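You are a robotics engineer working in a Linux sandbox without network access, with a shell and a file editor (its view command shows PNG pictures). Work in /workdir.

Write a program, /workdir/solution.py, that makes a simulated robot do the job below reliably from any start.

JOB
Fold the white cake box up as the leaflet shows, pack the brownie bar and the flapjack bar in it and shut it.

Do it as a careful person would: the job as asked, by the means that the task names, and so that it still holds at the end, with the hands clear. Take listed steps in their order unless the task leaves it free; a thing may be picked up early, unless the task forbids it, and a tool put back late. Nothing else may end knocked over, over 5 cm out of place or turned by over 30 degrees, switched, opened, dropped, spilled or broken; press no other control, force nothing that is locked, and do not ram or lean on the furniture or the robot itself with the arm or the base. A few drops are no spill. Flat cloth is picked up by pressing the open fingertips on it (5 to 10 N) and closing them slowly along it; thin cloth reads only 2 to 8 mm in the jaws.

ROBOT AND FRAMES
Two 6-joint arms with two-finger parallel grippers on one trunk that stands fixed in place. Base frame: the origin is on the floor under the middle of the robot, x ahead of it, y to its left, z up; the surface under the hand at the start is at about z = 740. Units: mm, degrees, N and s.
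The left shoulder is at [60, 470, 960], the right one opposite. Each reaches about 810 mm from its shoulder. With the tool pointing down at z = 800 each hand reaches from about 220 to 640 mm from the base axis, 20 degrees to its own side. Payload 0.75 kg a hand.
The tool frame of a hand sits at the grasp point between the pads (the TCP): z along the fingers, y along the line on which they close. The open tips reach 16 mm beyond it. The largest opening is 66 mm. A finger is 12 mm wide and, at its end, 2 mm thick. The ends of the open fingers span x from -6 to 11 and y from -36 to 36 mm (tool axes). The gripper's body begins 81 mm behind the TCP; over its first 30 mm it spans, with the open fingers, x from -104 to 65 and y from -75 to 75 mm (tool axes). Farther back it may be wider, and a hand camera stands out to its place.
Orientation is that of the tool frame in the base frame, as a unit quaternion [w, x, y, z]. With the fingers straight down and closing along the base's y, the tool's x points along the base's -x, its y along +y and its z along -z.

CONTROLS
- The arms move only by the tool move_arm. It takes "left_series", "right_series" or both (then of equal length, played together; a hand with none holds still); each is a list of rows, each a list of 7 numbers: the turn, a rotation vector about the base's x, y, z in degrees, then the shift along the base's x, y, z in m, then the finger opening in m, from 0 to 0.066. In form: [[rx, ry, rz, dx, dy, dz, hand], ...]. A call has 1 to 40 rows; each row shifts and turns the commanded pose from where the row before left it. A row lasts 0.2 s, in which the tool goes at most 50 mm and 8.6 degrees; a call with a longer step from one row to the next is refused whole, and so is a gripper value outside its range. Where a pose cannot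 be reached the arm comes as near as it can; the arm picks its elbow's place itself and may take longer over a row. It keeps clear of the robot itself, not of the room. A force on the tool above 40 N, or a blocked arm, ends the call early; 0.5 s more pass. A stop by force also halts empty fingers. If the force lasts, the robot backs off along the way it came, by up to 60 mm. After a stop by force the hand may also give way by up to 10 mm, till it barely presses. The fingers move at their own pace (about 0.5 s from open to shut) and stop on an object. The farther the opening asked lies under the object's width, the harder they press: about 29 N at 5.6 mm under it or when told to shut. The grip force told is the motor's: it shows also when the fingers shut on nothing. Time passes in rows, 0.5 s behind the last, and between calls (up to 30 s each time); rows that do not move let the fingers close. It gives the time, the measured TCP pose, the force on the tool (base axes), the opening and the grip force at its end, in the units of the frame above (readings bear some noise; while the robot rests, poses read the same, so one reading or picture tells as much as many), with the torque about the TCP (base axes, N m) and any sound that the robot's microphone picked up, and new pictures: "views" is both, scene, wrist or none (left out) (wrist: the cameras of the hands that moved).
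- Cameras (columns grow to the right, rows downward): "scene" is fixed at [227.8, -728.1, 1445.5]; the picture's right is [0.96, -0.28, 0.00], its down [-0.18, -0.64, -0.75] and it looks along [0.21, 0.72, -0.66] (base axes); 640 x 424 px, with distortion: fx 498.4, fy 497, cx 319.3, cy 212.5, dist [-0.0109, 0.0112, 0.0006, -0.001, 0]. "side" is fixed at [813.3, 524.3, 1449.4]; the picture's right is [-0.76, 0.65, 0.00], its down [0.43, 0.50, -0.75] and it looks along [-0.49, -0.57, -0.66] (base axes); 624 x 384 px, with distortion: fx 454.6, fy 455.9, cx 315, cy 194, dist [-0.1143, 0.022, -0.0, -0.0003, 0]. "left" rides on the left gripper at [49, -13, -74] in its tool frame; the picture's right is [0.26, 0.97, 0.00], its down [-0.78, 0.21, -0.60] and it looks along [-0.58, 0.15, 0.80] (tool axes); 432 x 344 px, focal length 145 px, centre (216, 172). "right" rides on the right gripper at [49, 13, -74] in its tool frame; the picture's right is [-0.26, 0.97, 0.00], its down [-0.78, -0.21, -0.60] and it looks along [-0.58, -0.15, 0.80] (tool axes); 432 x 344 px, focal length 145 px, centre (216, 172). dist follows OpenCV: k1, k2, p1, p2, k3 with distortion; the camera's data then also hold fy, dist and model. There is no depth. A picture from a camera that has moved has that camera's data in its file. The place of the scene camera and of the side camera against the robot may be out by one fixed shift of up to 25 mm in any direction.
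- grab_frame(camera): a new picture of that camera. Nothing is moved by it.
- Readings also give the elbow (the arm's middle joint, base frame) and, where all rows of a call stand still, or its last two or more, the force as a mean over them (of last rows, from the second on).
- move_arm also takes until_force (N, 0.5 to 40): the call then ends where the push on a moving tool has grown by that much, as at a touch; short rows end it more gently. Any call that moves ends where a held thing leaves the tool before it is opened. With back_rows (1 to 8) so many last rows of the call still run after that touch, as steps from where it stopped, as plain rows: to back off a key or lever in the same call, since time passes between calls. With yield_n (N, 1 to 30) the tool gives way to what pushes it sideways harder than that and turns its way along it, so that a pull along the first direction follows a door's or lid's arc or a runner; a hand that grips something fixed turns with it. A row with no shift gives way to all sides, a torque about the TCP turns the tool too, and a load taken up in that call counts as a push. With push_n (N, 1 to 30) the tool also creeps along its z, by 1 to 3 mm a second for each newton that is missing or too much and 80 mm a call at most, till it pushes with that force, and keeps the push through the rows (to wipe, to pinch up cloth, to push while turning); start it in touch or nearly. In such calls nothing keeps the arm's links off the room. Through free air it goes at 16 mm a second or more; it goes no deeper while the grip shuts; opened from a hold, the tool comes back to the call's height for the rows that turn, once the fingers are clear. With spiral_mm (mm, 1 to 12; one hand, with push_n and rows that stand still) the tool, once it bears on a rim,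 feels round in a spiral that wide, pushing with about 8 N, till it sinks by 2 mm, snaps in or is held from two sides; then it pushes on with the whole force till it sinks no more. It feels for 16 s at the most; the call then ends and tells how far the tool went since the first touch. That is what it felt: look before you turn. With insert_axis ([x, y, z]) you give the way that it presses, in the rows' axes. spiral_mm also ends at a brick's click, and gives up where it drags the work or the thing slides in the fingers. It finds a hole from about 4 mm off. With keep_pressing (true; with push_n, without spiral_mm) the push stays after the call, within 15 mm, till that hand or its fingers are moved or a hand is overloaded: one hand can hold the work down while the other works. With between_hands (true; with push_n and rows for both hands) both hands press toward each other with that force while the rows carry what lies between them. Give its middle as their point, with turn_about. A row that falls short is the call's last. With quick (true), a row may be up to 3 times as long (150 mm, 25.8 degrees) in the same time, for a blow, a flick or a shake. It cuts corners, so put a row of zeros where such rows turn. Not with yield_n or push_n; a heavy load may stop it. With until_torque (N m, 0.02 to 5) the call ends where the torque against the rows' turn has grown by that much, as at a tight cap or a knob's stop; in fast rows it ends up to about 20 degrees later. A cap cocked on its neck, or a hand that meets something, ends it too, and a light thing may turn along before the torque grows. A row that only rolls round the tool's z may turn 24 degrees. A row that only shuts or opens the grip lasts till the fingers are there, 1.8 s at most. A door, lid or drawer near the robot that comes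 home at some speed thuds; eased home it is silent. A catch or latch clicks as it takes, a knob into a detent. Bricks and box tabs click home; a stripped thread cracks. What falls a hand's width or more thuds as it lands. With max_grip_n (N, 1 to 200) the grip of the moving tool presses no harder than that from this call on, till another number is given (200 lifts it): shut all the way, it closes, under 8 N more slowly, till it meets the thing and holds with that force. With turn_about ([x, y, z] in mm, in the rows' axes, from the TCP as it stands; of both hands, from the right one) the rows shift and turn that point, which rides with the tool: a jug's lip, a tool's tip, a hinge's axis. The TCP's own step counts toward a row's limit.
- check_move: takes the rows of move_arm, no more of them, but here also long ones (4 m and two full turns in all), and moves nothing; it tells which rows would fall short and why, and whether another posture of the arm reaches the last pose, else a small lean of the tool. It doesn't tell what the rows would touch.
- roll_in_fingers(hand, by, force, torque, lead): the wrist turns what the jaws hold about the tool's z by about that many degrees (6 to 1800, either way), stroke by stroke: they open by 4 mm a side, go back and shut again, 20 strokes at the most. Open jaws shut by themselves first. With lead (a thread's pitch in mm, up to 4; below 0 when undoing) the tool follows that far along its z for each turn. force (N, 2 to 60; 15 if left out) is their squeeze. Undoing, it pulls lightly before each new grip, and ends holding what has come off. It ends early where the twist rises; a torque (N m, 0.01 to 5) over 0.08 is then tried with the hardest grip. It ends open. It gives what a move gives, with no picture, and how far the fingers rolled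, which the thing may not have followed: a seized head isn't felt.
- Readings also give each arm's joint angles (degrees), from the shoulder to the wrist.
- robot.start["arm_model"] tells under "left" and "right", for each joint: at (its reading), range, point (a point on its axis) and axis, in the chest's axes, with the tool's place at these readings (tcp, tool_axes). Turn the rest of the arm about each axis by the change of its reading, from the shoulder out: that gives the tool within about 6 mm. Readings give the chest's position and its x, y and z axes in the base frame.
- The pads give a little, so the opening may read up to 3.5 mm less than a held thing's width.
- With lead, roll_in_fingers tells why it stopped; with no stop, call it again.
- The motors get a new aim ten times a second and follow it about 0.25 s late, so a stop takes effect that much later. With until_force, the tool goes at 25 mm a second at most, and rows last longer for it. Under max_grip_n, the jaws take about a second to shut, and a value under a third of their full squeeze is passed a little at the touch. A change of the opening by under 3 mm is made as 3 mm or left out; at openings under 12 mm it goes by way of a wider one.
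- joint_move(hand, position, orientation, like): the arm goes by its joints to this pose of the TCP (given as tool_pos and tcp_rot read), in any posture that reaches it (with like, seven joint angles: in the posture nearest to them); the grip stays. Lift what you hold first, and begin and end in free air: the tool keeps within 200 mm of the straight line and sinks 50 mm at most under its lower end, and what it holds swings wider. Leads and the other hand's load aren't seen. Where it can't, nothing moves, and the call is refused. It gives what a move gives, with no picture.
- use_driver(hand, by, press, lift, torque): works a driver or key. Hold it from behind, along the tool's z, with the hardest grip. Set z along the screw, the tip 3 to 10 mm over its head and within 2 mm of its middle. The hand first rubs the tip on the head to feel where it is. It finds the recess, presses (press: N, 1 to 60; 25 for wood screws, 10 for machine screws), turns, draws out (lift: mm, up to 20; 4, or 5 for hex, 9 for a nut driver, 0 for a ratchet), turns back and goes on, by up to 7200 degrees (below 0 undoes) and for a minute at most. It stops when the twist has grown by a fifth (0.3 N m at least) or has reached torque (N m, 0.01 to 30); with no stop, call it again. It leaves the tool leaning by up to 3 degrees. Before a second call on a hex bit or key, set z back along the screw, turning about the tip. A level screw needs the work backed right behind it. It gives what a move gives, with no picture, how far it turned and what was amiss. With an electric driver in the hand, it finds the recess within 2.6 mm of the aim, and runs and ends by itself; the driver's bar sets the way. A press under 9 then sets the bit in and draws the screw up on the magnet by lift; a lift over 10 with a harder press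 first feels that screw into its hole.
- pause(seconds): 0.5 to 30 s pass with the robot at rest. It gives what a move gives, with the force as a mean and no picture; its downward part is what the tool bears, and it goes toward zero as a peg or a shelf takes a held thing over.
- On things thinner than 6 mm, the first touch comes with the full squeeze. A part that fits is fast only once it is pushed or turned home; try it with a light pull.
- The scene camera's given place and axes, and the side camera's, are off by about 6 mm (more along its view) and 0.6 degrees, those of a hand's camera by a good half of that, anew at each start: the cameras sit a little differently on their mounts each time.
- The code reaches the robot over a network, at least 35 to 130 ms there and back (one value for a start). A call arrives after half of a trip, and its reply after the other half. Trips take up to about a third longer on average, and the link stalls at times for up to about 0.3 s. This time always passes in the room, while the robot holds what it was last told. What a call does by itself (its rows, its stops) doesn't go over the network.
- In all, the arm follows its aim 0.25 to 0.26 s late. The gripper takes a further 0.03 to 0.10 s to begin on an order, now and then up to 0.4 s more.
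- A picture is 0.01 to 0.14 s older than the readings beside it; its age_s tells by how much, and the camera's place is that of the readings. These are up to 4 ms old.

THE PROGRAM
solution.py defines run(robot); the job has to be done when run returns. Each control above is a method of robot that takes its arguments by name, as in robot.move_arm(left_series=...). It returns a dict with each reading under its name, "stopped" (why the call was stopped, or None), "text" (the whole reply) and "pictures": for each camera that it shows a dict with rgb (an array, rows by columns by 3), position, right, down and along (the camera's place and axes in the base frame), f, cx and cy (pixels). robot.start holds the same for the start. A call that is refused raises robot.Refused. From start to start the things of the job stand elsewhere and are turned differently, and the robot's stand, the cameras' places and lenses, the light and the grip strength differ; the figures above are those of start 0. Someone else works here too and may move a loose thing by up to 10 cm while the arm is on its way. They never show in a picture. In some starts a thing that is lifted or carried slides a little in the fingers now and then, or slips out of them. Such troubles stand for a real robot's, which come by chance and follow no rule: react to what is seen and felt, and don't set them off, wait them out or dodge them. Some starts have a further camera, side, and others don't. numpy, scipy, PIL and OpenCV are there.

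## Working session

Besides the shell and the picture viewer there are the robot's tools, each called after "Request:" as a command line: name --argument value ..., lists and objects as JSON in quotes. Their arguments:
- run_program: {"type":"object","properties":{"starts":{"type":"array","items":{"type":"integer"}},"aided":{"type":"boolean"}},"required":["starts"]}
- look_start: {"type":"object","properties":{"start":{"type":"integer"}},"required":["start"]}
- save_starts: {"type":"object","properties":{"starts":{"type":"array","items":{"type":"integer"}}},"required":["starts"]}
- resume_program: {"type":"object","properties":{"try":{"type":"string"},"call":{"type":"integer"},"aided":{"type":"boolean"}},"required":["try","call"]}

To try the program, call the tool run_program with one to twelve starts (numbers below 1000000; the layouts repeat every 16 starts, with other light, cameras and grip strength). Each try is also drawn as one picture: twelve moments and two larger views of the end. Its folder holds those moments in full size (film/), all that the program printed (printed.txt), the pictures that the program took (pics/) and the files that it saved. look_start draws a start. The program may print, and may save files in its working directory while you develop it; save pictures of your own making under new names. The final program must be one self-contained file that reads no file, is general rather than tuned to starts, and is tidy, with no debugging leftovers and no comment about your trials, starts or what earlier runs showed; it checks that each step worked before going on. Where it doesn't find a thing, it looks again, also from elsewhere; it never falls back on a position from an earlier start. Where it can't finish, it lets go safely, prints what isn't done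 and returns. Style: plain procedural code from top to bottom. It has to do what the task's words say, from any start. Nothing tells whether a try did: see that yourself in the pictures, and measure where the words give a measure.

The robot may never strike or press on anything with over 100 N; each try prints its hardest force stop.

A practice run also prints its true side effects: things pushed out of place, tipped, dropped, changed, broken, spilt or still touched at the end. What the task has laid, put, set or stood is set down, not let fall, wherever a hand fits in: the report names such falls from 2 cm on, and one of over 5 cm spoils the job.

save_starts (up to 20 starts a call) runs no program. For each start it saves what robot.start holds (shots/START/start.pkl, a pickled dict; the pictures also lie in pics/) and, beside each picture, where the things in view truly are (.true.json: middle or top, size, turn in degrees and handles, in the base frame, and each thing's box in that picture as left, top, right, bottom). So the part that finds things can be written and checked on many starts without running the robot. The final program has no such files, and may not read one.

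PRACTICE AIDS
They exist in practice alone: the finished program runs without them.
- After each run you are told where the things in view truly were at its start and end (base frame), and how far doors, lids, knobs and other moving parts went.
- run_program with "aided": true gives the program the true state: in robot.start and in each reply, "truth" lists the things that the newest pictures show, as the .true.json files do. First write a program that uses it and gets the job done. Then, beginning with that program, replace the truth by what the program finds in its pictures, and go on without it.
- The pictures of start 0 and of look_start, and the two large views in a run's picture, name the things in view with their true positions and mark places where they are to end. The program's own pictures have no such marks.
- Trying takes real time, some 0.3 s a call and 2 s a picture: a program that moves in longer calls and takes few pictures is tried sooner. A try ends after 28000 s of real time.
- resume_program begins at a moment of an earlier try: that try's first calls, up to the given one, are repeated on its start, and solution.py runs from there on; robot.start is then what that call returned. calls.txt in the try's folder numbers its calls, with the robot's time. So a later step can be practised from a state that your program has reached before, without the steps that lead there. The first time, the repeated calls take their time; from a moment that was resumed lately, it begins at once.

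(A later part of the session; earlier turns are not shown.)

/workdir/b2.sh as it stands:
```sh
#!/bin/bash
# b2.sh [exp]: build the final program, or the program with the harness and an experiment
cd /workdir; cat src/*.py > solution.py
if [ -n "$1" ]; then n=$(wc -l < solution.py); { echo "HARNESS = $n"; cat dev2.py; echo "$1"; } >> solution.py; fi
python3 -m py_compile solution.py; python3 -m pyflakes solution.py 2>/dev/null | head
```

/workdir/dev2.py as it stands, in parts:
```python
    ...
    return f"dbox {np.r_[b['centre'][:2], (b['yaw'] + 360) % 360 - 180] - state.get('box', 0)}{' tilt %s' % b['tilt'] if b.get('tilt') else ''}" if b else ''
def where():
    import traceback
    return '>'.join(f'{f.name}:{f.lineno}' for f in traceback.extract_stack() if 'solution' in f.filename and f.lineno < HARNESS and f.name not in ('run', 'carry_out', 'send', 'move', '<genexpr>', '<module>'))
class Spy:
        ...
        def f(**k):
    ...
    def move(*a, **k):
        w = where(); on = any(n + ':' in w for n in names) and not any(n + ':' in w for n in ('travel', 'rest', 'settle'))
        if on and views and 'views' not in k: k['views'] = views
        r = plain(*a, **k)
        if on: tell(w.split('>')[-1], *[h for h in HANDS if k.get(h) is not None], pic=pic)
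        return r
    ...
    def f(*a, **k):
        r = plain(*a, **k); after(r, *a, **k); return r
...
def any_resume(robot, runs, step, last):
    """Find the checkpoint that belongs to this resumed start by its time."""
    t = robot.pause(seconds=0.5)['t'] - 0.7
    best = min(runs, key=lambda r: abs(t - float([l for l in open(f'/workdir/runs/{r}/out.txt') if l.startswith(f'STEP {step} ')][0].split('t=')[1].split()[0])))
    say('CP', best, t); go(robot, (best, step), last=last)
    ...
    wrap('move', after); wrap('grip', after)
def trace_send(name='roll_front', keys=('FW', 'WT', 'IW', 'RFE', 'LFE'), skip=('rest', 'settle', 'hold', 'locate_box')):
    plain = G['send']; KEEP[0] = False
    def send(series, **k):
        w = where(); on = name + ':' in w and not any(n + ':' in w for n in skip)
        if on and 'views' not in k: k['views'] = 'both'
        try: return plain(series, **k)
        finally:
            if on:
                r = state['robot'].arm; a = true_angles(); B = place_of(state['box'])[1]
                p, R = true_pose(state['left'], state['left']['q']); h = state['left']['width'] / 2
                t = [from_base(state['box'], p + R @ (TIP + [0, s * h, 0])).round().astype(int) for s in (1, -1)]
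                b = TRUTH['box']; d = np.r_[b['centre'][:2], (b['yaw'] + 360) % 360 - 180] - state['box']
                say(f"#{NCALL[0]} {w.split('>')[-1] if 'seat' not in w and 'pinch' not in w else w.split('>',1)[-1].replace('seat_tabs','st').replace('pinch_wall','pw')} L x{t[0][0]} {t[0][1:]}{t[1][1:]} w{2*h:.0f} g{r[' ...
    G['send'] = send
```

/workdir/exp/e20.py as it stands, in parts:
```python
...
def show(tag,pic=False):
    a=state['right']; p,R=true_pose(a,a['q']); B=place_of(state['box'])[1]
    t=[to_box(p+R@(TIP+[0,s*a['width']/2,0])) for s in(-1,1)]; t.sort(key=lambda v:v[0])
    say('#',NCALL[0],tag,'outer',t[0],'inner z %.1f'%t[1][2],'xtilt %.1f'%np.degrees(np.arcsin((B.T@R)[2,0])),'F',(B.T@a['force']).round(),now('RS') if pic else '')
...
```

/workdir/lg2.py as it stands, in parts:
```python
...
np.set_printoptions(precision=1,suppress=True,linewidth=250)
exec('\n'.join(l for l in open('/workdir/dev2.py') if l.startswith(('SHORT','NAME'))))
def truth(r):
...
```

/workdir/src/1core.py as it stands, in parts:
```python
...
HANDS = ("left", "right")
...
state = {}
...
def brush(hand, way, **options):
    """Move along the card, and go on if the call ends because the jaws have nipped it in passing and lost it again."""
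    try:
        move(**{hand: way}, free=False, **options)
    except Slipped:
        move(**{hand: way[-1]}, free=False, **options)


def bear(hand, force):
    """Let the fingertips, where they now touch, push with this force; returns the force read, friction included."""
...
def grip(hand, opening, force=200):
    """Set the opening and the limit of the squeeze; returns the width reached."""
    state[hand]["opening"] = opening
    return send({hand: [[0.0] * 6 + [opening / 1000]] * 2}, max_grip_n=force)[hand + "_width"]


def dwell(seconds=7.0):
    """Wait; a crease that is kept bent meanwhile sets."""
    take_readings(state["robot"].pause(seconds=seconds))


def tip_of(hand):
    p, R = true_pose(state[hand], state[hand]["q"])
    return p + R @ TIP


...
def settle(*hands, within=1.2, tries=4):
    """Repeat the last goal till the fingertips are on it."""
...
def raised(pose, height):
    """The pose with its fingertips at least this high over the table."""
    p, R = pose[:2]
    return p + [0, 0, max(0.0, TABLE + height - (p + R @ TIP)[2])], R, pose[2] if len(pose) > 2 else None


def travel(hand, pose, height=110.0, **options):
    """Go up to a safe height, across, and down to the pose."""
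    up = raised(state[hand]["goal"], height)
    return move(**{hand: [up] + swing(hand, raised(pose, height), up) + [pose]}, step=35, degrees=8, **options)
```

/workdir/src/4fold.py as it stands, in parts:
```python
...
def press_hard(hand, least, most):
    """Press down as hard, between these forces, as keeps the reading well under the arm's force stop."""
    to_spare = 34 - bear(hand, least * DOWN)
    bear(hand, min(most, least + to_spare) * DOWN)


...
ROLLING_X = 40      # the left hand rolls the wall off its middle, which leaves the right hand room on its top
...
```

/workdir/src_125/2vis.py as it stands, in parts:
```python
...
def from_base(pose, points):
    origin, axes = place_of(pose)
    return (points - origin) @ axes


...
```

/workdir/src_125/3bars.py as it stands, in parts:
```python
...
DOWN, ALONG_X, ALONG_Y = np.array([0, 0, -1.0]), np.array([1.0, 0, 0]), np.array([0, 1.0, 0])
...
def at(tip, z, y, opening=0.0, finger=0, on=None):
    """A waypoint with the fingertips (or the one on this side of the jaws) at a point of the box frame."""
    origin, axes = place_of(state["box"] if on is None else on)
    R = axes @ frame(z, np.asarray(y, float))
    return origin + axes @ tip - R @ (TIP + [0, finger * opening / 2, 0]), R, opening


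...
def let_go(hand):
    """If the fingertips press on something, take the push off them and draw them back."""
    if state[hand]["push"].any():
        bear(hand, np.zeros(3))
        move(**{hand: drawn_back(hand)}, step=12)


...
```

```bash
cd /workdir; sed -n '/^def roll_front/,/^# ------.*sliding the half/p' src_125/4fold.py; for s in 151 152 153 154 155 156 157 158 159 160 161 162; do echo "== $s"; grep -E "HEARD.*click|RETRY roll|STEP 17|located.*FW" runs/127_start$s/out.txt | cut -c1-170 | sed -n 1,14p; done
```

```text
def roll_front():
    """Stand the front wall up with one finger, roll its top and the inner wall over the ears with the other, and lock it."""
    def rising(angle, opening):
        angle, tilt = np.radians([angle, 48])
        upper = np.array([86.7 + 94 * np.cos(angle), 1.5 + 94 * np.sin(angle)])
        return jaws(upper + opening * np.array([np.cos(tilt), -np.sin(tilt)]), upper)

    if state["attempt"]:
        locate_box("front", "top", "inner")
    hold("right", -25)
    if state["attempt"] and state["folds"]["top"] + state["folds"]["inner"] > 58:
        # The wall leans out with its top already hooked over, so the lower finger keeps low and close to it.
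        travel("left", jaws((160, 32), (133, 90)), 80)
        path = [(108, 32, 83, 90), (87, 40, 64, 92), (86, 40, 54, 72), (87, 36, 46, 56), (89, 28, 45, 36)]
    else:
        travel("left", jaws((205.1, 69.9), (205, 70)), 70)
        move(left=jaws((185.1, 54.9), (185, 55)), step=15)
        move(left=[rising(35, 0.1), rising(55, 15), rising(70, 35), rising(85, 55)], step=10, free=False)
        path = [(110, 55, 68, 95), (98, 46, 52, 85), (95, 38, 42, 70), (94, 32, 39, 53), (94, 26, 44, 34)]
    for tips in path + [(92, 24, 50, 29), (91, 22, 56, 25), (91, 19, 63, 21), (90, 16, 70, 17)]:
        brush("left", [jaws(tips[:2], tips[2:])], step=6, degrees=4)
    squeezing = [(*at((0, y, 14), DOWN, ALONG_Y), 5 * DOWN) for y in (80, 82)]
    brush("left", squeezing, step=6, degrees=5, max_grip_n=4)
    state["folds"].update(front=90, top=90, inner=90)
    bear("right", 6 * DOWN)
    seat_tabs()
    rest(*HANDS)
    return locate_box("front", "top", "inner") > 78 and (state["clicks"] >= 2 or state["attempt"] >= 2)


def seat_tabs():
    """Pinch the inner wall against the front wall and draw it down till its tabs click into the floor.

    If they are too tight for that, the right hand presses on the wall's top meanwhile.  At last that top is levelled."""
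    def astride(y, height, tilt=0, opening=0, x=0):
        return at((x, y, height), (0, np.tan(np.radians(tilt)), -1), ALONG_Y, opening)

    def stroke(x):
        move(left=[(*astride(83, 12, x=x), 20 * DOWN), (*astride(83, 5, x=x), 24 * DOWN)], step=2, free=False)
        bear("left", np.zeros(3))

    def helping(x, y, height, press=0.0):
        z = (0.8, 0.35, -1)
        return *at((x, y, height), z, np.cross(ALONG_Y, z)), press * DOWN

    def rim(height, press=0.0):
        return *at((0, 82, height), DOWN, ALONG_X), press * DOWN

    for _ in range(6):
        grip("left", 0)
        move(left=astride(82, 15, -2), degrees=2, free=False)
        if state["left"]["width"] < 11:
            break
        grip("left", 45)
        move(left=astride(81, 14, 10, 45), free=False)
    if not 5 < state["left"]["width"] < 11:
        raise Failed("the inner wall doesn't lie against the front wall")
    grip("left", 0, 12)
    stroke(0)
    if state["clicks"] < 2:
        grip("left", 16)
        move(left=astride(83, 25, 0, 16, 40), step=8, free=False)
        grip("left", 0, 12)
        let_go("right")
        travel("right", helping(-120, -10, 110))
        move(right=helping(-62, 80, 70), step=15)
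        settle("right", within=1.5)
        move(right=[helping(-62, 80, 57), helping(-62, 80, 55, 22)], step=4, free=False)
        stroke(40)
        move(right=[helping(-62, 80, 57), helping(-64, 80, 72)], step=4, free=False)
        move(right=helping(-120, -10, 110), step=15)
    grip("left", 45)
    move(left=raised(state["left"]["goal"], 80), step=15)
    if state["clicks"] >= 2:
        move(left=[rim(80), rim(66)], step=15)
        move(left=[rim(57), rim(55, 20)], step=4, free=False)
        move(left=[rim(57), rim(68)], step=4, free=False)


# ---------------------------------------------------------------- sliding the half-folded box
== 151
  #298 located [391.6 -15.4   1.7] dbox [-2.6  1.4  0.3] bare 0.000 FW 0/-0 | 
  #307 located [391.2 -15.6   1.9] dbox [-2.2  1.6  0.1] bare 0.000 FW 46/45 | FW=45 IW=19
  HEARD 330 click, click roll_front:1213>seat_tabs:1246>stroke:1226
  #342 located [392.7 -17.7   1.5] dbox [-2.7  2.7  0.5] bare 0.000 FW 86/90 WT 86/89 IW 90/90 | FW=90 WT=89 IW=90
STEP 17 roll_front ok call 343 t=663 cpu=1 peak 28 l roll_front:1213>seat_tabs:1263 | 
== 152
  #277 located [384.7  -8.6   1.8] dbox [-0.7 -2.4 -0.8] bare 0.000 FW 1/0 | 
  #286 located [384.3  -8.5   2. ] dbox [-0.3 -2.5 -1. ] bare 0.000 FW 47/44 | FW=44 IW=22
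  #327 located [421.8 -17.8   1.5] dbox [ 0.2 -3.2 -0.5] bare 0.002 FW 50/52 WT 90/34 IW 90/79 | RBE=88 FW=52 WT=34 IW=79
  RETRY roll_front 1
  #347 located [388.1 -11.4   2.7] dbox [-1.1 -2.6 -0.7] bare 0.000 FW 48/51 WT 32/34 IW 89/78 | 
  #393 located [390.8   1.4   1.6] dbox [-0.8 -2.4 -0.6] bare 0.002 FW 48/52 WT 51/38 IW 56/79 | RBE=86 WT=38
  RETRY roll_front 2
  #396 located [390.9   1.6   1.6] dbox [-0.9 -2.6 -0.6] bare 0.001 FW 49/52 WT 50/38 IW 56/79 | 
  #439 located [396.3  -2.2   1.8] dbox [-0.3 -2.8 -0.8] bare 0.000 FW 49/52 WT 49/40 IW 57/79 | 
  RETRY roll_front 3
  #442 located [396.6  -2.3   1.8] dbox [-0.6 -2.7 -0.8] bare 0.000 FW 49/52 WT 31/40 IW 88/79 | 
  #485 located [402.5  -8.    1.6] dbox [-0.5 -3.  -0.6] bare 0.001 FW 51/52 WT 87/40 IW 90/79 | WT=40
  RETRY roll_front 4
  #504 located [384.8 -13.1   2.2] dbox [-0.8 -2.9 -1.2] bare 0.000 FW 49/51 WT 31/40 IW 88/78 | 
== 153
  #297 located [392.4 -15.1   0.4] dbox [ 7.6 -3.9 -0.4] bare 0.000 FW -0/-0 | 
  #306 located [391.7 -15.2   0.6] dbox [ 8.3 -3.8 -0.6] bare 0.000 FW 48/45 | RS=86 RFE=85 FW=45 WT=2 IW=18
  HEARD 329 click, click roll_front:1213>seat_tabs:1246>stroke:1226
  #341 located [392.6 -17.8   0.3] dbox [ 8.4 -3.2 -0.3] bare 0.004 FW 85/90 WT 83/90 IW 89/89 | RFE=90 FW=90 WT=90 IW=89
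STEP 17 roll_front ok call 342 t=684 cpu=1 peak 30 l roll_front:1213>seat_tabs:1237>grip:278 | 
== 154
  #290 located [397.6 -13.8   0.4] dbox [-3.6 -2.2 -0.4] bare 0.000 FW 2/0 | 
  #307 located [398.4 -12.6   0.3] dbox [-3.4 -3.4 -0.3] bare 0.002 FW 43/42 | FW=42
  HEARD 336 click, click roll_front:1213>seat_tabs:1256>stroke:1226
  #348 located [405.  -11.7   0.5] dbox [-3.  -3.3 -0.5] bare 0.000 FW 86/90 WT 85/91 IW 89/88 | LFE=90 FW=90 WT=91 IW=88
STEP 17 roll_front ok call 349 t=730 cpu=1 peak 31 l roll_front:1213>seat_tabs:1256>stroke:1226 | 
== 155
  #316 located [388.3 -18.2  -1.3] dbox [2.7 1.2 0.3] bare 0.000 FW 0/-0 | 
  #325 located [389.6 -17.9  -1.7] dbox [1.4 0.9 0.7] bare 0.005 FW 49/44 | FW=44
  #369 located [421.8   1.1  -2.2] dbox [4.2 1.9 0.2] bare 0.011 FW 40/52 WT 32/27 IW 90/72 | LFE=87 RBE=79 LBE=90 FW=52 WT=27 IW=72
  RETRY roll_front 1
  #389 located [383.1 -21.2  -0.5] dbox [3.9 1.2 0.5] bare 0.012 FW 53/50 WT 1/27 IW 92/72 | 
  RETRY roll_front 2
  #456 located [384.3  -9.3   0.9] dbox [3.7 1.3 0.1] bare 0.002 FW 48/51 WT 28/34 IW 89/73 | 
  RETRY roll_front 3
  #505 located [397.8  -1.7   2.1] dbox [ 4.2  1.7 -0.1] bare 0.001 FW 49/52 WT 29/34 IW 89/74 | 
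  #552 located [411.   17.6   2.2] dbox [ 4.   1.4 -0.2] bare 0.008 FW 56/52 WT 0/39 IW 91/74 | WT=39 IW=74
  RETRY roll_front 4
  #571 located [387.6 -13.    3.2] dbox [ 3.4  1.  -0.2] bare 0.001 FW 55/51 WT -1/39 IW 119/73 | 
  #620 located [395.6   0.9   3.2] dbox [ 3.4  1.1 -0.2] bare 0.020 FW 58/52 WT 1/40 IW 92/74 | 
  RETRY roll_front 5
== 156
  #315 located [389.4 -19.4  -1. ] dbox [ 1.6 -0.6 -0. ] bare 0.000 FW 1/-0 | 
  #324 located [389.  -19.2  -0.9] dbox [ 2.  -0.8 -0.1] bare 0.004 FW 46/43 | FW=43 IW=21
  #364 located [418.5 -24.2  -0.4] dbox [ 2.5 -0.8 -0.6] bare 0.015 FW 92/42 WT 31/27 IW 30/72 | RBE=79 WT=27 IW=72
  RETRY roll_front 1
  #383 located [389.3 -11.1   0.6] dbox [ 0.7 -0.9  0.4] bare 0.005 FW 49/43 WT 60/27 IW 30/71 | 
  HEARD 418 click, click roll_front:1213>seat_tabs:1256>stroke:1226
  #430 located [396.7 -11.3   1.1] dbox [ 2.3 -0.7 -0.1] bare 0.000 FW 85/90 WT 84/89 IW 89/90 | FW=90 WT=89 IW=90
STEP 17 roll_front ok call 431 t=834 cpu=3 peak 32 l roll_front:1213>seat_tabs:1263 | 
== 157
  #320 located [396.9 -15.8   0.1] dbox [-0.9  2.8 -0.1] bare 0.000 FW 0/-0 | 
  #329 located [396.1 -15.4   0.3] dbox [-0.1  2.4 -0.3] bare 0.000 FW 46/44 | FW=44 IW=19
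  HEARD 353 click, click roll_front:1213>seat_tabs:1246>stroke:1226
  #365 located [397.6 -20.6   0.3] dbox [-0.6  2.6 -0.3] bare 0.002 FW 86/90 WT 85/82 IW 90/97 | LFE=90 FW=90 WT=82 IW=97
STEP 17 roll_front ok call 366 t=713 cpu=1 peak 27 l roll_front:1213>seat_tabs:1263 | 
== 158
  #282 located [389.6 -15.   -1.1] dbox [1.4 4.  0.1] bare 0.003 FW 0/-0 | 
  #291 located [389.3 -14.9  -1. ] dbox [1.7 3.9 0. ] bare 0.007 FW 48/45 | FW=45
  HEARD 322 click, click roll_front:1213>seat_tabs:1256>stroke:1226
  #334 located [397.7 -12.7  -0.3] dbox [1.3 3.7 0.3] bare 0.001 FW 84/90 WT 84/89 IW 89/90 | LFE=90 RBE=85 FW=90 WT=89 IW=90
STEP 17 roll_front ok call 335 t=672 cpu=1 peak 33 l roll_front:1213>seat_tabs:1263 | 
== 159
  #280 located [390.5 -22.5  -1.3] dbox [-3.5 -3.5 -0.7] bare 0.000 FW 0/-0 | 
  #289 located [390.1 -22.5  -1.3] dbox [-3.1 -3.5 -0.7] bare 0.002 FW 46/44 | FW=44 IW=20
  #339 located [420.5 -23.1  -0.9] dbox [-3.5 -3.9 -0.1] bare 0.005 FW 84/46 WT 31/29 IW 31/69 | RBE=86 LBE=83 FW=46 WT=29 IW=69
  RETRY roll_front 1
  #359 located [385.9 -12.6   0.8] dbox [-2.9 -3.4 -0.8] bare 0.001 FW 53/46 WT 61/29 IW 30/69 | 
  #404 located [390.5   0.6   1.9] dbox [-3.5 -3.6  0.1] bare 0.009 FW 63/52 WT 4/38 IW 94/78 | FW=52 WT=38 IW=78
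  RETRY roll_front 2
  #407 located [390.8   0.7   1.9] dbox [-3.8 -3.7  0.1] bare 0.000 FW 53/52 WT 28/38 IW 89/78 | 
  #452 located [392.2  22.4   1.9] dbox [-3.2 -3.4  0.1] bare 0.016 FW 59/52 WT -2/39 IW 88/78 | 
  RETRY roll_front 3
  #471 located [387.  -15.6   2. ] dbox [-4.  -3.4 -0. ] bare 0.000 FW 53/51 WT 29/39 IW 90/77 | 
  #518 located [390.    5.1   2.4] dbox [-4.  -4.1 -0.4] bare 0.014 FW 55/52 WT 57/39 IW 29/78 | 
  RETRY roll_front 4
  #537 located [388.3 -18.2   2.6] dbox [-4.3 -3.8 -0.6] bare 0.000 FW 54/51 WT 28/39 IW 89/78 | 
== 160
  #291 located [387.3 -10.6   0.2] dbox [ 5.7  0.6 -0.2] bare 0.000 FW 0/-0 | 
  #300 located [387.1 -10.4   0.2] dbox [ 5.9  0.4 -0.2] bare 0.007 FW 43/42 | FW=42 IW=23
  RETRY roll_front 1
  #351 located [384.8 -20.5  -0.5] dbox [4.2 0.5 0.5] bare 0.003 FW 47/52 WT 60/18 IW 30/74 | LBE=92 FW=52 WT=18 IW=74
  RETRY roll_front 2
  #433 located [385.9 -13.    0.5] dbox [6.1 0.  0.5] bare 0.001 FW 54/51 WT 29/33 IW 90/74 | 
  HEARD 472 click, click roll_front:1213>seat_tabs:1256>stroke:1226
  #484 located [388.5 -11.7  -0.3] dbox [6.5 0.7 0.3] bare 0.008 FW 84/90 WT 84/86 IW 89/93 | RFE=90 FW=90 WT=86 IW=93
STEP 17 roll_front ok call 485 t=918 cpu=5 peak 29 l roll_front:1213>seat_tabs:1249 | 
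== 161
  #279 located [395.  -21.9   1.7] dbox [-4.  -0.1  0.3] bare 0.000 FW -0/-0 | 
  #288 located [394.4 -21.8   1.8] dbox [-3.4 -0.2  0.2] bare 0.004 FW 48/45 | FW=45 IW=18
  HEARD 323 click, click roll_front:1213>seat_tabs:1255
  #336 located [401.4 -25.6   2.5] dbox [-3.4  0.6 -0.5] bare 0.000 FW 85/90 WT 86/93 IW 90/86 | RFE=90 FW=90 WT=93 IW=86
STEP 17 roll_front ok call 337 t=685 cpu=1 peak 33 l roll_front:1213>seat_tabs:1263 | 
== 162
  #291 located [391.5 -10.5   2. ] dbox [-5.5  4.5  0. ] bare 0.000 FW -0/-0 | 
  #300 located [391.1 -10.4   2.1] dbox [-5.1  4.4 -0.1] bare 0.000 FW 46/44 | FW=44 IW=20
  HEARD 323 click, click roll_front:1213>seat_tabs:1246>stroke:1226
  #335 located [391.  -10.6   2.1] dbox [-5.   4.6 -0.1] bare 0.000 FW 85/90 WT 83/90 IW 89/90 | LFE=90 FW=90 WT=90 IW=90
STEP 17 roll_front ok call 336 t=670 cpu=1 peak 28 l roll_front:1213>seat_tabs:1263 | 
```

```bash
cd /workdir; python3 - <<'E'
import re
p='src/1core.py'; s=open(p).read()
s=s.replace('''    try:
        move(**{hand: way}, free=False, **options)
    except Slipped:
        move(**{hand: way[-1]}, free=False, **options)''','''    other = HANDS[hand == "left"]
    holding = state[other]["push"]
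    try:
        move(**{hand: way}, free=False, **options)
    except Slipped:
        bear(other, holding)
        move(**{hand: way[-1]}, free=False, **options)''')
open(p,'w').write(s)
p='dev2.py'; s=open(p).read()
s=s.replace("'/'.join(f'{a[k]:.0f}' for k in keys), 'd'","'/'.join(f'{a[k]:.1f}' for k in keys), 'd'")
s=s.replace("def trace_send(name='roll_front', keys=('FW', 'WT', 'IW', 'RFE', 'LFE')","def trace_send(name='roll_front', keys=('FW', 'WT', 'IW')")
s=s.replace("w = where(); on = name + ':' in w and not any(n + ':' in w for n in skip)","w = where(); on = any(n + ':' in w for n in name.split()) and not any(n + ':' in w for n in skip)")
s=s.replace("w{2*h:.0f} g{r['left_grip_force']:.0f}","w{2*h:.1f} g{r['left_grip_force']:.1f}")
open(p,'w').write(s)
E
cat > exp/seatA.py <<'E'
def seat_tabs():
    def rim(hand, height, press=0.0):
        x, z = (-62, (0.8, 0.35, -1)) if hand == "right" else (ROLLING_X, (0, 0.18, -1))
        return *at((x, wall - 3, height), z, np.cross(z, ALONG_Y) * (1 if hand == "left" else -1)), press * DOWN

    def press(hand):
        move(**{hand: rim(hand, 70)}, step=15)
        settle(hand, within=1.5)
        move(**{hand: [rim(hand, 57), rim(hand, 55, 20)]}, step=4, free=False)
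        press_hard(hand, 20, 27)
    bear("left", 6 * DOWN)
    let_go("right")
    wall = from_base(state["box"], tip_of("left"))[1]
    aside = at((-120, -10, 110), (0.8, 0.35, -1), np.cross(ALONG_Y, (0.8, 0.35, -1)))
    travel("right", aside)
    press("right")
    for force in (8, 5, 3, 2, 1):
        grip("left", 0, force)
    grip("left", 13)
    grip("left", 20)
    dwell(7)
    grip("left", 20)
    move(left=raised(state["left"]["goal"], 80), step=15)
    let_go("right")
    move(right=aside, step=15)
HARNESS = 99999
def run(robot):
    G["ATTEMPTS"] = 1; trace_send('seat_tabs pinch_wall', skip=('rest', 'settle', 'hold', 'locate_box', 'travel')); any_resume(robot, ["127_start%d" % s for s in (152,155,156,159,160)], 16, 17)
E
cat > show.sh <<'E'
#!/bin/bash
# show.sh NNN : trace lines of a run, shortened
for d in /workdir/runs/${1}_*; do echo "== $(basename $d)"; grep -v -e '^  #.* grip' -e '^CP' $d/out.txt | sed -E 's/(Spy|f|send|logged|go|any_resume|<lambda>|after|wrap):[0-9]+>?//g; s/(roll_front|press_hard|seat_tabs|pinch_wall):[0-9]+>//g; s/(bear|grip):[0-9]+/\1/; s/the force on the tool passed its limit//' | cut -c1-${2:-150}; grep -A8 Traceback $d/printed.txt | tail -4; done
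E
chmod +x show.sh; ./b2.sh "$(cat exp/seatA.py)"
```

```text
(no output)
```

Request:
resume_program --try "127_start159" --call 290 --aided true

```text
start 159: the program ran to its end; ended at 699 s after 47 calls; force stops 0; side effects: none; picture: runs/134_start159/film.png
truly, at the start (base frame, mm): white cake box middle [448.0, -91.0, 741.0], turned -178.0 degrees; brownie bar middle [321.0, 173.0, 749.0], turned -9.0 degrees; white cake box inside top [448.0, -93.0, 743.0], turned -178.0 degrees; flapjack bar middle [585.0, 151.0, 749.0], turned -30.0 degrees; white cake box right side middle [340.0, -95.0, 741.0], turned to -0.0 degrees (shut 90.0, open 0.0); white cake box right back ear middle [344.0, -208.0, 741.0], turned to 0.0 degrees (shut 90.0, open 0.0); white cake box right front ear middle [336.0, 17.0, 741.0], turned to -0.0 degrees (shut 90.0, open 0.0); white cake box inner wall middle [442.0, 81.0, 741.0], turned to -0.0 degrees (shut 90.0, open 0.0); white cake box back wall middle [452.0, -205.0, 741.0], turned to -0.0 degrees (shut 90.0, open 0.0); white cake box wall top middle [443.0, 52.0, 741.0], turned to -0.0 degrees (shut 90.0, open 0.0); white cake box front wall middle [444.0, 22.0, 741.0], turned to -0.0 degrees (shut 90.0, open 0.0); white cake box right lid wing middle [359.0, -319.0, 741.0], turned to 0.0 degrees (shut 90.0, open 0.0); white cake box lid middle [456.0, -313.0, 741.0], turned to 0.0 degrees (shut 90.0, open 0.0); white cake box left side middle [556.0, -88.0, 741.0], turned to -0.0 degrees (shut 90.0, open 0.0); white cake box left back ear middle [560.0, -200.0, 741.0], turned to 0.0 degrees (shut 90.0, open 0.0); white cake box left front ear middle [552.0, 25.0, 741.0], turned to -0.0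 degrees (shut 90.0, open 0.0)
truly, at the end (base frame, mm): white cake box middle [385.0, -26.0, 742.0], turned 179.0 degrees; brownie bar middle [443.0, 311.0, 749.0], turned 90.0 degrees; white cake box inside top [385.0, -28.0, 743.0], turned 179.0 degrees; flapjack bar middle [534.0, 385.0, 749.0], turned 89.0 degrees; white cake box lid flap middle [379.0, -350.0, 742.0], turned to 0.0 degrees (shut 90.0, open 0.0); white cake box lid middle [381.0, -247.0, 742.0], turned to -0.0 degrees (shut 90.0, open 0.0); white cake box right lid wing middle [283.0, -249.0, 742.0], turned to 0.0 degrees (shut 90.0, open 0.0); white cake box left lid wing middle [478.0, -252.0, 742.0], turned to 0.0 degrees (shut 90.0, open 0.0); white cake box back wall middle [383.0, -139.0, 742.0], turned to 0.0 degrees (shut 90.0, open 0.0); white cake box right back ear middle [332.0, -110.0, 768.0], turned to 86.7 degrees (shut 90.0, open 0.0); white cake box left back ear middle [435.0, -113.0, 767.0], turned to 84.9 degrees (shut 90.0, open 0.0); white cake box wall top middle [387.0, 58.0, 794.0], turned to 92.7 degrees (shut 90.0, open 0.0); white cake box right front ear middle [335.0, 58.0, 768.0], turned to 89.6 degrees (shut 90.0, open 0.0); white cake box front wall middle [387.0, 61.0, 768.0], turned to 89.5 degrees (shut 90.0, open 0.0); white cake box inner wall middle [387.0, 54.0, 768.0], turned to 86.5 degrees (shut 90.0, open 0.0); white cake box left front ear middle [438.0, 56.0, 767.0], turned to 89.6 degrees (shut 90.0, open 0.0)
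truly, parts that move: white cake box right side turns from 90 (shut) to 0 (open) degrees: -0 at the start, -0 to 90.8 on the way, 90.8 at the end; white cake box right back ear turns from 90 (shut) to 0 (open) degrees: 0 at the start, 0 to 86.7 on the way, 86.7 at the end; white cake box right front ear turns from 90 (shut) to 0 (open) degrees: -0 at the start, -0 to 90.1 on the way, 89.6 at the end; white cake box inner wall turns from 90 (shut) to 0 (open) degrees: -0 at the start, -0 to 129.1 on the way, 86.5 at the end; white cake box back wall turns from 90 (shut) to 0 (open) degrees: -0 at the start, -0 to 0.5 on the way, 0 at the end; white cake box wall top turns from 90 (shut) to 0 (open) degrees: -0 at the start, -0 to 94 on the way, 92.7 at the end; white cake box front wall turns from 90 (shut) to 0 (open) degrees: -0 at the start, -0 to 90.6 on the way, 89.5 at the end; white cake box right lid wing turns from 90 (shut) to 0 (open) degrees: 0 at the start, 0 to 0 on the way, 0 at the end
```

```bash
cd /workdir; ./show.sh 134 170
```

```text
== 134_start159
#304 pw:1238>grip>where:1568 L x39 [88 17][76 17] w11.2 g14.9 F[9 -14  0] R[2 -25  6] F[1 2 24] 90.6/47.7/126.4 d -4 -4 -1 
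#305 pw:1239>where:1568 L x39 [88 17][77 17] w10.3 g12.9 F[13 -16 -2] R[2 -25  6] F[2 1 24] 90.6/52.2/123.8 d -4 -4 -1 
#306 pw:1246>bear>where:1568 L x39 [87 17][79 17] w8.6 g18.7 F[13 -15 -2] R[2 -25  6] F[2 4 11] 90.6/56.6/122.3 d -3 -4 -1 
#307 pw:1247>grip>where:1568 L x39 [87 17][79 17] w8.6 g12.5 F[13 -15 -4] R[2 -25  6] F[1 3 11] 90.5/58.0/121.2 d -3 -4 -1 
#308 pw:1248>where:1568 L x35 [89 2][80 2] w8.9 g11.6 F[-3 2 27] R[2 -25  6] F[1 3 9] 90.5/59.5/119.9 d -4 -3 0 
#309 pw:1249>bear>where:1568 L x34 [89 4][80 4] w8.7 g11.8 F[-14 15 -3] R[2 -25  6] F[0 1 12] 90.5/59.6/119.9 d -4 -3 0 
#310 st:1688>bear>where:1568 L x34 [89 3][80 2] w8.7 g11.8 F[-9 8 8] R[2 -26  6] F[1 4 10] 90.5/59.7/119.7 d -4 -4 0 
#311 st:1689>let_bear>where:1568 L x34 [89 3][80 2] w8.7 g11.5 F[-8 8 7] R[2 -25  6] F[2 2 -1] 90.5/59.8/119.7 d -4 -3 0 
#312 st:1689>let_where:1568 L x34 [89 3][80 2] w8.7 g12.2 F[-4 4 8] R[0 -62 82] F[12 10 -6] 90.5/59.8/119.7 d -4 -3 0 
#314 st:1693>press:1684>where:1568 L x34 [89 3][80 2] w8.7 g11.7 F[-1 1 9] R[-62 84 75] F[-4 -18  3] 90.5/59.8/119.7 d -5 -3 0 
#316 st:1693>press:1686>where:1568 L x34 [89 2][80 2] w8.7 g11.6 F[0 0 8] R[-60 82 59] F[3 5 25] 90.5/60.4/119.1 d -5 -3 0 
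#317 st:1693>press:1687>bear>where:1568 L x34 [89 2][80 2] w8.7 g11.7 F[0 0 9] R[-60 82 59] F[2 10 25] 90.4/62.1/117.6 d -5 -3 0 
#318 st:1693>press:1687>bear>where:1568 L x34 [89 2][80 2] w8.7 g11.9 F[-1 0 10] R[-60 82 59] F[3 9 29] 90.3/67.0/112.9 d -5 -3 0 
#319 st:1695>grip>where:1568 L x34 [89 2][80 2] w8.9 g8.6 F[9 -11 11] R[-60 82 59] F[3 10 30] 90.3/68.1/111.8 d -5 -3 0 
#320 st:1695>grip>where:1568 L x34 [89 2][80 2] w8.9 g4.7 F[11 -10 10] R[-60 82 59] F[4 10 29] 90.2/68.9/111.1 d -5 -3 0 
#321 st:1695>grip>where:1568 L x34 [89 2][80 2] w8.9 g4.6 F[10 -10 10] R[-60 82 58] F[4 8 29] 90.1/69.6/110.4 d -5 -3 0 
#322 st:1695>grip>where:1568 L x34 [89 2][80 2] w9.1 g2.9 F[8 -9 11] R[-60 82 58] F[3 9 28] 90.0/70.2/109.8 d -5 -3 0 
#323 st:1695>grip>where:1568 L x34 [89 2][80 2] w9.1 g2.7 F[8 -9 10] R[-60 82 58] F[4 8 28] 90.0/70.6/109.5 d -5 -3 0 
  HEARD 324 click, click grip>where:1568
#324 st:1696>grip>where:1568 L x34 [92 3][78 2] w13.5 g1.0 F[7 -7 10] R[-60 80 56] F[5 13 26] 90.6/91.2/89.1 d -5 -4 0 
#325 st:1697>grip>where:1568 L x34 [96 3][78 2] w18.4 g0.1 F[7 -5 13] R[-60 80 56] F[4 12 28] 90.6/93.8/86.6 d -5 -4 0 
#327 st:1699>grip>where:1568 L x34 [97 3][78 2] w19.2 g0.1 F[5 -1 12] R[-60 80 56] F[4 9 27] 90.5/93.9/86.5 d -5 -4 0 
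#328 st:1700>where:1568 L x31 [94 81][74 81] w19.6 g0.0 F[-1 2 -7] R[-60 80 56] F[4 7 29] 90.5/94.0/86.4 d -5 -4 0 
#329 st:1701>let_bear>where:1568 L x31 [94 82][74 82] w19.6 g0.1 F[1 -1 -7] R[-61 81 56] F[-2 -8 0] 89.6/92.7/86.5 d -5 -4 0 
#330 st:1701>let_where:1568 L x31 [93 83][74 83] w19.6 g0.0 F[2 -3 -6] R[-96 63 129] F[3 9 -5] 89.5/92.7/86.5 d -5 -4 0 
#331 st:1702>where:1568 L x31 [93 84][74 84] w19.6 g0.0 F[10 -9 -5] R[-120  -8 112] F[3 14 -4] 89.5/92.7/86.5 d -5 -4 0 
  #335 located [389.2 -22.7  -0.9] dbox [-4.2 -3.3 -0.1] bare 0.001 FW 85/90 WT 85/93 IW 89/86 | RS=91 LS=91 RFE=90 LFE=90 RBE=87 LBE=85 FW=90 WT=93 IW=86
STEP 17 roll_front ok call 336 t=698 cpu=1 peak 31 r grip>where:1568 | 
END RS=91 LS=91 RFE=90 LFE=90 RBE=87 LBE=85 FW=90 WT=93 IW=86 BW=0 LID=-0 RW=0 LW=0 LF=0 [ 52. 338.   9.] [142. 414.   9.]
```

```bash
cd /workdir; sed -i 's/def where():/def where():\n    global HARNESS/' dev2.py; cat > exp/seatA.py <<'E'
def seat_tabs():
    def rim(hand, height, press=0.0):
        x, z = (-62, (0.8, 0.35, -1)) if hand == "right" else (ROLLING_X, (0, 0.18, -1))
        return *at((x, wall - 3, height), z, np.cross(z, ALONG_Y) * (1 if hand == "left" else -1)), press * DOWN

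    def press(hand):
        move(**{hand: rim(hand, 70)}, step=15)
        settle(hand, within=1.5)
        move(**{hand: [rim(hand, 57), rim(hand, 55, 20)]}, step=4, free=False)
        for force in range(20, 36, 3):
            if bear(hand, force * DOWN) > 33: break
    bear("left", 6 * DOWN)
    let_go("right")
    wall = from_base(state["box"], tip_of("left"))[1]
    aside = at((-120, -10, 110), (0.8, 0.35, -1), np.cross(ALONG_Y, (0.8, 0.35, -1)))
    travel("right", aside)
    press("right")
    for force in (6, 12):
        if state["clicks"] >= 2: break
        grip("left", 0, 3)
        move(left=at((ROLLING_X, wall, 28), DOWN, ALONG_Y), step=8, free=False)
        grip("left", 0, force)
        move(left=[(*at((ROLLING_X, wall, 22), DOWN, ALONG_Y), 1.7 * force * DOWN), (*at((ROLLING_X, wall, 12), DOWN, ALONG_Y), 2 * force * DOWN)], step=2, free=False)
        bear("left", 6 * DOWN)
    grip("left", 13)
    grip("left", 20)
    dwell(7)
    move(left=raised(state["left"]["goal"], 80), step=15)
    let_go("right")
    move(right=aside, step=15)
def run(robot):
    G["ATTEMPTS"] = 1; trace_send('seat_tabs pinch_wall', skip=('rest', 'settle', 'hold', 'locate_box', 'travel')); any_resume(robot, ["127_start%d" % s for s in (152,155,156,159,160)], 16, 17)
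E
python3 - <<'E'
p='/workdir/dev2.py'; s=open(p).read()
s=s.replace("f.lineno < HARNESS and","(f.lineno < HARNESS or f.lineno > HARNESS_END) and")
s=s.replace("'<genexpr>', '<module>'","'<genexpr>', '<module>', 'run'")
open(p,'w').write(s)
p='/workdir/b2.sh'; s=open(p).read()
s=s.replace('echo "HARNESS = $n";','echo "HARNESS = $n; HARNESS_END = $((n + 1 + $(wc -l < dev2.py)))";')
open(p,'w').write(s)
E
./b2.sh "$(cat exp/seatA.py)"
```

```text
(no output)
```

Request:
resume_program --try "127_start159" --call 290 --aided true

```text
start 159: the program ran to its end; ended at 696 s after 48 calls; force stops 1, the hardest at 40 N; side effects: none; picture: runs/135_start159/film.png
truly, at the start (base frame, mm): white cake box middle [448.0, -91.0, 741.0], turned -178.0 degrees; brownie bar middle [321.0, 173.0, 749.0], turned -9.0 degrees; white cake box inside top [448.0, -93.0, 743.0], turned -178.0 degrees; flapjack bar middle [585.0, 151.0, 749.0], turned -30.0 degrees; white cake box right side middle [340.0, -95.0, 741.0], turned to -0.0 degrees (shut 90.0, open 0.0); white cake box right back ear middle [344.0, -208.0, 741.0], turned to 0.0 degrees (shut 90.0, open 0.0); white cake box right front ear middle [336.0, 17.0, 741.0], turned to -0.0 degrees (shut 90.0, open 0.0); white cake box inner wall middle [442.0, 81.0, 741.0], turned to -0.0 degrees (shut 90.0, open 0.0); white cake box back wall middle [452.0, -205.0, 741.0], turned to -0.0 degrees (shut 90.0, open 0.0); white cake box wall top middle [443.0, 52.0, 741.0], turned to -0.0 degrees (shut 90.0, open 0.0); white cake box front wall middle [444.0, 22.0, 741.0], turned to -0.0 degrees (shut 90.0, open 0.0); white cake box right lid wing middle [359.0, -319.0, 741.0], turned to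 0.0 degrees (shut 90.0, open 0.0); white cake box lid middle [456.0, -313.0, 741.0], turned to 0.0 degrees (shut 90.0, open 0.0); white cake box left side middle [556.0, -88.0, 741.0], turned to -0.0 degrees (shut 90.0, open 0.0); white cake box left back ear middle [560.0, -200.0, 741.0], turned to 0.0 degrees (shut 90.0, open 0.0); white cake box left front ear middle [552.0, 25.0, 741.0], turned to -0.0 degrees (shut 90.0, open 0.0)
truly, at the end (base frame, mm): white cake box middle [385.0, -25.0, 742.0], turned 178.0 degrees; brownie bar middle [443.0, 311.0, 749.0], turned 90.0 degrees; white cake box inside top [385.0, -27.0, 743.0], turned 178.0 degrees; flapjack bar middle [534.0, 385.0, 749.0], turned 89.0 degrees; white cake box lid flap middle [375.0, -350.0, 742.0], turned to 0.0 degrees (shut 90.0, open 0.0); white cake box lid middle [378.0, -247.0, 741.0], turned to 0.0 degrees (shut 90.0, open 0.0); white cake box right lid wing middle [281.0, -247.0, 742.0], turned to 0.2 degrees (shut 90.0, open 0.0); white cake box left lid wing middle [476.0, -253.0, 742.0], turned to 0.0 degrees (shut 90.0, open 0.0); white cake box back wall middle [382.0, -139.0, 742.0], turned to -0.0 degrees (shut 90.0, open 0.0); white cake box right back ear middle [331.0, -109.0, 768.0], turned to 86.5 degrees (shut 90.0, open 0.0); white cake box left back ear middle [434.0, -113.0, 767.0], turned to 84.5 degrees (shut 90.0, open 0.0); white cake box wall top middle [388.0, 58.0, 795.0], turned to 80.2 degrees (shut 90.0, open 0.0); white cake box right front ear middle [336.0, 59.0, 768.0], turned to 89.6 degrees (shut 90.0, open 0.0); white cake box front wall middle [388.0, 61.0, 768.0], turned to 89.6 degrees (shut 90.0, open 0.0); white cake box inner wall middle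 [388.0, 54.0, 769.0], turned to 98.9 degrees (shut 90.0, open 0.0); white cake box left front ear middle [439.0, 56.0, 767.0], turned to 89.6 degrees (shut 90.0, open 0.0)
truly, parts that move: white cake box right side turns from 90 (shut) to 0 (open) degrees: -0 at the start, -0 to 90.8 on the way, 90.8 at the end; white cake box right back ear turns from 90 (shut) to 0 (open) degrees: 0 at the start, 0 to 86.7 on the way, 86.5 at the end; white cake box right front ear turns from 90 (shut) to 0 (open) degrees: -0 at the start, -0 to 90.1 on the way, 89.6 at the end; white cake box inner wall turns from 90 (shut) to 0 (open) degrees: -0 at the start, -0 to 128.2 on the way, 98.9 at the end; white cake box back wall turns from 90 (shut) to 0 (open) degrees: -0 at the start, -0 to 0.8 on the way, -0 at the end; white cake box wall top turns from 90 (shut) to 0 (open) degrees: -0 at the start, -0 to 81.5 on the way, 80.2 at the end; white cake box front wall turns from 90 (shut) to 0 (open) degrees: -0 at the start, -0 to 90.6 on the way, 89.6 at the end; white cake box right lid wing turns from 90 (shut) to 0 (open) degrees: 0 at the start, 0 to 0.2 on the way, 0.2 at the end
```

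Request:
resume_program --try "127_start155" --call 326 --aided true

```text
start 155: the program ran to its end; ended at 734 s after 35 calls; force stops 0; side effects: none; picture: runs/136_start155/film.png
truly, at the start (base frame, mm): white cake box middle [358.0, -59.0, 741.0], turned 158.0 degrees; brownie bar middle [312.0, 265.0, 749.0], turned 131.0 degrees; white cake box inside top [358.0, -61.0, 743.0], turned 158.0 degrees; flapjack bar middle [596.0, 224.0, 749.0], turned 161.0 degrees; white cake box right side middle [258.0, -18.0, 741.0], turned to -0.0 degrees (shut 90.0, open 0.0); white cake box right back ear middle [216.0, -122.0, 741.0], turned to 0.0 degrees (shut 90.0, open 0.0); white cake box right front ear middle [301.0, 86.0, 741.0], turned to -0.0 degrees (shut 90.0, open 0.0); white cake box back wall middle [315.0, -164.0, 741.0], turned to -0.0 degrees (shut 90.0, open 0.0); white cake box front wall middle [402.0, 45.0, 741.0], turned to -0.0 degrees (shut 90.0, open 0.0); white cake box wall top middle [413.0, 73.0, 741.0], turned to -0.0 degrees (shut 90.0, open 0.0); white cake box left side middle [459.0, -101.0, 741.0], turned to -0.0 degrees (shut 90.0, open 0.0); white cake box inner wall middle [424.0, 100.0, 741.0], turned to -0.0 degrees (shut 90.0, open 0.0); white cake box left back ear middle [416.0, -205.0, 741.0], turned to 0.0 degrees (shut 90.0, open 0.0); white cake box left front ear middle [501.0, 3.0, 741.0], turned to -0.0 degrees (shut 90.0, open 0.0); white cake box right lid wing middle [183.0, -230.0, 741.0], turned to 0.0 degrees (shut 90.0, open 0.0); white cake box lid middle [274.0, -264.0, 741.0], turned to -0.0 degrees (shut 90.0, open 0.0)
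truly, at the end (base frame, mm): white cake box middle [391.0, -30.0, 742.0], turned 177.0 degrees; brownie bar middle [451.0, 316.0, 749.0], turned 90.0 degrees; white cake box inside top [391.0, -31.0, 743.0], turned 177.0 degrees; flapjack bar middle [565.0, 317.0, 749.0], turned 90.0 degrees; white cake box lid flap middle [374.0, -354.0, 742.0], turned to 0.2 degrees (shut 90.0, open 0.0); white cake box lid middle [380.0, -251.0, 741.0], turned to 0.0 degrees (shut 90.0, open 0.0); white cake box right lid wing middle [282.0, -249.0, 742.0], turned to 0.1 degrees (shut 90.0, open 0.0); white cake box left lid wing middle [477.0, -259.0, 742.0], turned to 0.1 degrees (shut 90.0, open 0.0); white cake box back wall middle [385.0, -143.0, 742.0], turned to -0.0 degrees (shut 90.0, open 0.0); white cake box right back ear middle [335.0, -111.0, 768.0], turned to 88.5 degrees (shut 90.0, open 0.0); white cake box left back ear middle [440.0, -114.0, 769.0], turned to 93.3 degrees (shut 90.0, open 0.0); white cake box wall top middle [397.0, 90.0, 787.0], turned to 33.9 degrees (shut 90.0, open 0.0); white cake box inner wall middle [396.0, 71.0, 808.0], turned to 51.3 degrees (shut 90.0, open 0.0); white cake box front wall middle [396.0, 73.0, 762.0], turned to 51.7 degrees (shut 90.0, open 0.0); white cake box right front ear middle [344.0, 57.0, 768.0], turned to 88.0 degrees (shut 90.0, open 0.0); white cake box left front ear middle [449.0, 52.0, 769.0], turned to 88.0 degrees (shut 90.0, open 0.0)
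truly, parts that move: white cake box right side turns from 90 (shut) to 0 (open) degrees: -0 at the start, -0 to 155.8 on the way, 90.9 at the end; white cake box right back ear turns from 90 (shut) to 0 (open) degrees: 0 at the start, -62 to 158.5 on the way, 88.5 at the end; white cake box right front ear turns from 90 (shut) to 0 (open) degrees: -0 at the start, -62 to 148.4 on the way, 88 at the end; white cake box back wall turns from 90 (shut) to 0 (open) degrees: -0 at the start, -1.1 to -0 on the way, -0 at the end; white cake box front wall turns from 90 (shut) to 0 (open) degrees: -0 at the start, -0.1 to 90.6 on the way, 51.7 at the end; white cake box wall top turns from 90 (shut) to 0 (open) degrees: -0 at the start, -0.1 to 62.1 on the way, 33.9 at the end; white cake box left side turns from 90 (shut) to 0 (open) degrees: -0 at the start, -0 to 155 on the way, 87.1 at the end; white cake box inner wall turns from 90 (shut) to 0 (open) degrees: -0 at the start, -0 to 95.3 on the way, 51.3 at the end
```

```bash
cd /workdir; ./show.sh 135 150; ./show.sh 136 150
```

```text
== 135_start159
#304 pw:1238>grip L x38 [88 15][78 15] w10.1 g15.3 F[2 -6 0] R[2 -25  6] F[2 1 24] 90.6/52.0/124.5 d -4 -4 -1 
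#305 pw:1239 L x38 [87 14][79 15] w8.4 g21.2 F[4 -6 -3] R[2 -25  6] F[1 0 24] 90.5/57.2/122.0 d -3 -4 -1 
#306 pw:1246>bear L x38 [87 14][79 15] w8.4 g21.5 F[4 -6 -3] R[2 -25  6] F[2 4 10] 90.5/58.2/121.1 d -3 -4 -1 
#307 pw:1247>grip L x38 [87 15][79 15] w8.6 g12.4 F[7 -10 -2] R[2 -25  6] F[4 5 10] 90.5/58.7/120.7 d -3 -4 -1 
#308 pw:1248 L x35 [89 3][80 3] w8.9 g12.1 F[-6 4 27] R[2 -26  6] F[6 5 9] 90.5/59.6/119.8 d -4 -3 0 
#309 pw:1249>bear L x35 [89 5][80 5] w8.7 g11.7 F[-16 17 -3] R[2 -25  7] F[2 2 13] 90.5/59.7/119.7 d -4 -3 0 tilt1
#310 st:1690>bear L x34 [89 3][81 3] w8.7 g11.6 F[-9 8 7] R[1 -26  6] F[3 4 10] 90.5/59.9/119.6 d -4 -3 0 
#311 st:1691>let_bear L x33 [90 3][81 3] w8.7 g12.0 F[-8 8 8] R[1 -25  6] F[1 2 -3] 90.5/60.0/119.5 d -5 -3 0 
#312 st:1691>let_ L x33 [90 3][81 3] w8.7 g12.1 F[-6 5 8] R[1 -61 82] F[10 9 -7] 90.5/60.1/119.4 d -5 -3 0 
#314 st:1695>press:1685 L x33 [90 3][81 3] w8.7 g11.9 F[-3 2 8] R[-62 84 74] F[-6 -18  3] 90.5/60.2/119.3 d -5 -2 0 
#316 st:1695>press:1687 L x33 [90 3][81 2] w8.7 g11.6 F[-2 1 8] R[-60 84 60] F[4 17 26] 90.4/61.4/118.2 d -5 -2 0 
#317 st:1695>press:1689>bear L x33 [90 3][81 2] w8.7 g11.9 F[-2 0 9] R[-61 84 59] F[2 3 24] 90.3/64.4/115.4 d -5 -2 0 
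#318 st:1695>press:1689>bear L x33 [90 3][81 2] w8.7 g11.6 F[-1 0 8] R[-60 84 59] F[4 12 27] 90.3/66.2/113.7 d -5 -2 0 
#319 st:1695>press:1689>bear L x33 [90 3][81 2] w8.7 g11.8 F[0 0 7] R[-61 84 59] F[6 21 30] 90.2/68.3/111.7 d -5 -2 0 
#320 st:1698>grip L x33 [90 3][81 2] w9.1 g3.2 F[-1 0 9] R[-61 84 59] F[7 21 29] 90.0/69.8/110.2 d -5 -2 0 
  STOP 321 seat_tabs:1699 stopped in row 5 (left hand):  at 40 N (the readings are  [-8.  8.  1.] [ 0. -2.  1.]
  HEARD 321 click, click seat_tabs:1699
#321 st:1699 L x33 [92 8][83 8] w9.3 g3.2 F[-8 8 1] R[-62 84 58] F[0 -2 1] 89.6/81.5/98.9 d -4 -1 1 tilt1
  PRINT Cut short: stopped in row 5 (left hand):  at 40 N (the readings are from after the 
  SEARCH [390.1 -22.5  -1.3] -> [386.1 -26.5  -1.3]
STEP 17 roll_front FAILED call 331 t=686 cpu=1 peak 37 r press:1689>bear | RS=91 LS=91 RFE=90 LFE=90 RBE=86 LBE=84 FW=90 WT=80 IW=99
END RS=91 LS=91 RFE=90 LFE=90 RBE=86 LBE=84 FW=90 WT=80 IW=99 BW=-0 LID=0 RW=0 LW=0 LF=0 [ 46. 338.   9.] [135. 415.   9.]
== 136_start155
  STOP 335 brush:260 stopped in row 2 (left hand): the held thing left the tool; the commanded pose is now the measu [-4.  4.  1.] [-0. -1.  3.]
  STOP 339 brush:260 stopped in row 2 (left hand): the held thing left the tool; the commanded pose is now the measu [-5.  5.  1.] [-0.  1. -0.]
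  STOP 342 brush:260 stopped in row 2 (left hand): the held thing left the tool; the commanded pose is now the measu [-6.  5.  0.] [-0.  1.  1.]
  STOP 344 brush:263 stopped in row 5 (left hand): the held thing left the tool; the commanded pose is now the measu [-3.  2.  0.] [-0.  0.  1.]
  PRINT Cut short: stopped in row 5 (left hand): the held thing left the tool; the commanded pose is now the measured one
  SEARCH [389.6 -17.9  -1.7] -> [385.6 -33.9  -2.9]
STEP 17 roll_front FAILED call 354 t=723 cpu=1 peak 27 l brush:260 | RFE=88 LFE=88 RBE=88 LBE=93 FW=52 WT=34 IW=51
END RFE=88 LFE=88 RBE=88 LBE=93 FW=52 WT=34 IW=51 BW=-0 LID=0 RW=0 LW=0 LF=0 [ 42. 349.   9.] [156. 356.   9.]
```

```bash
cd /workdir; sed -i "s/trace_send('seat_tabs pinch_wall', skip/trace_send('roll_front', keys=('FW', 'WT', 'IW', 'RS', 'LS', 'LFE'), skip/" exp/seatA.py; sed -i "s/^def trace_send(name/def trace_send(name/; s/plain = G\['send'\]; KEEP\[0\] = False/plain = G['send']/" dev2.py; ./b2.sh "$(cat exp/seatA.py)"
```

```text
(no output)
```

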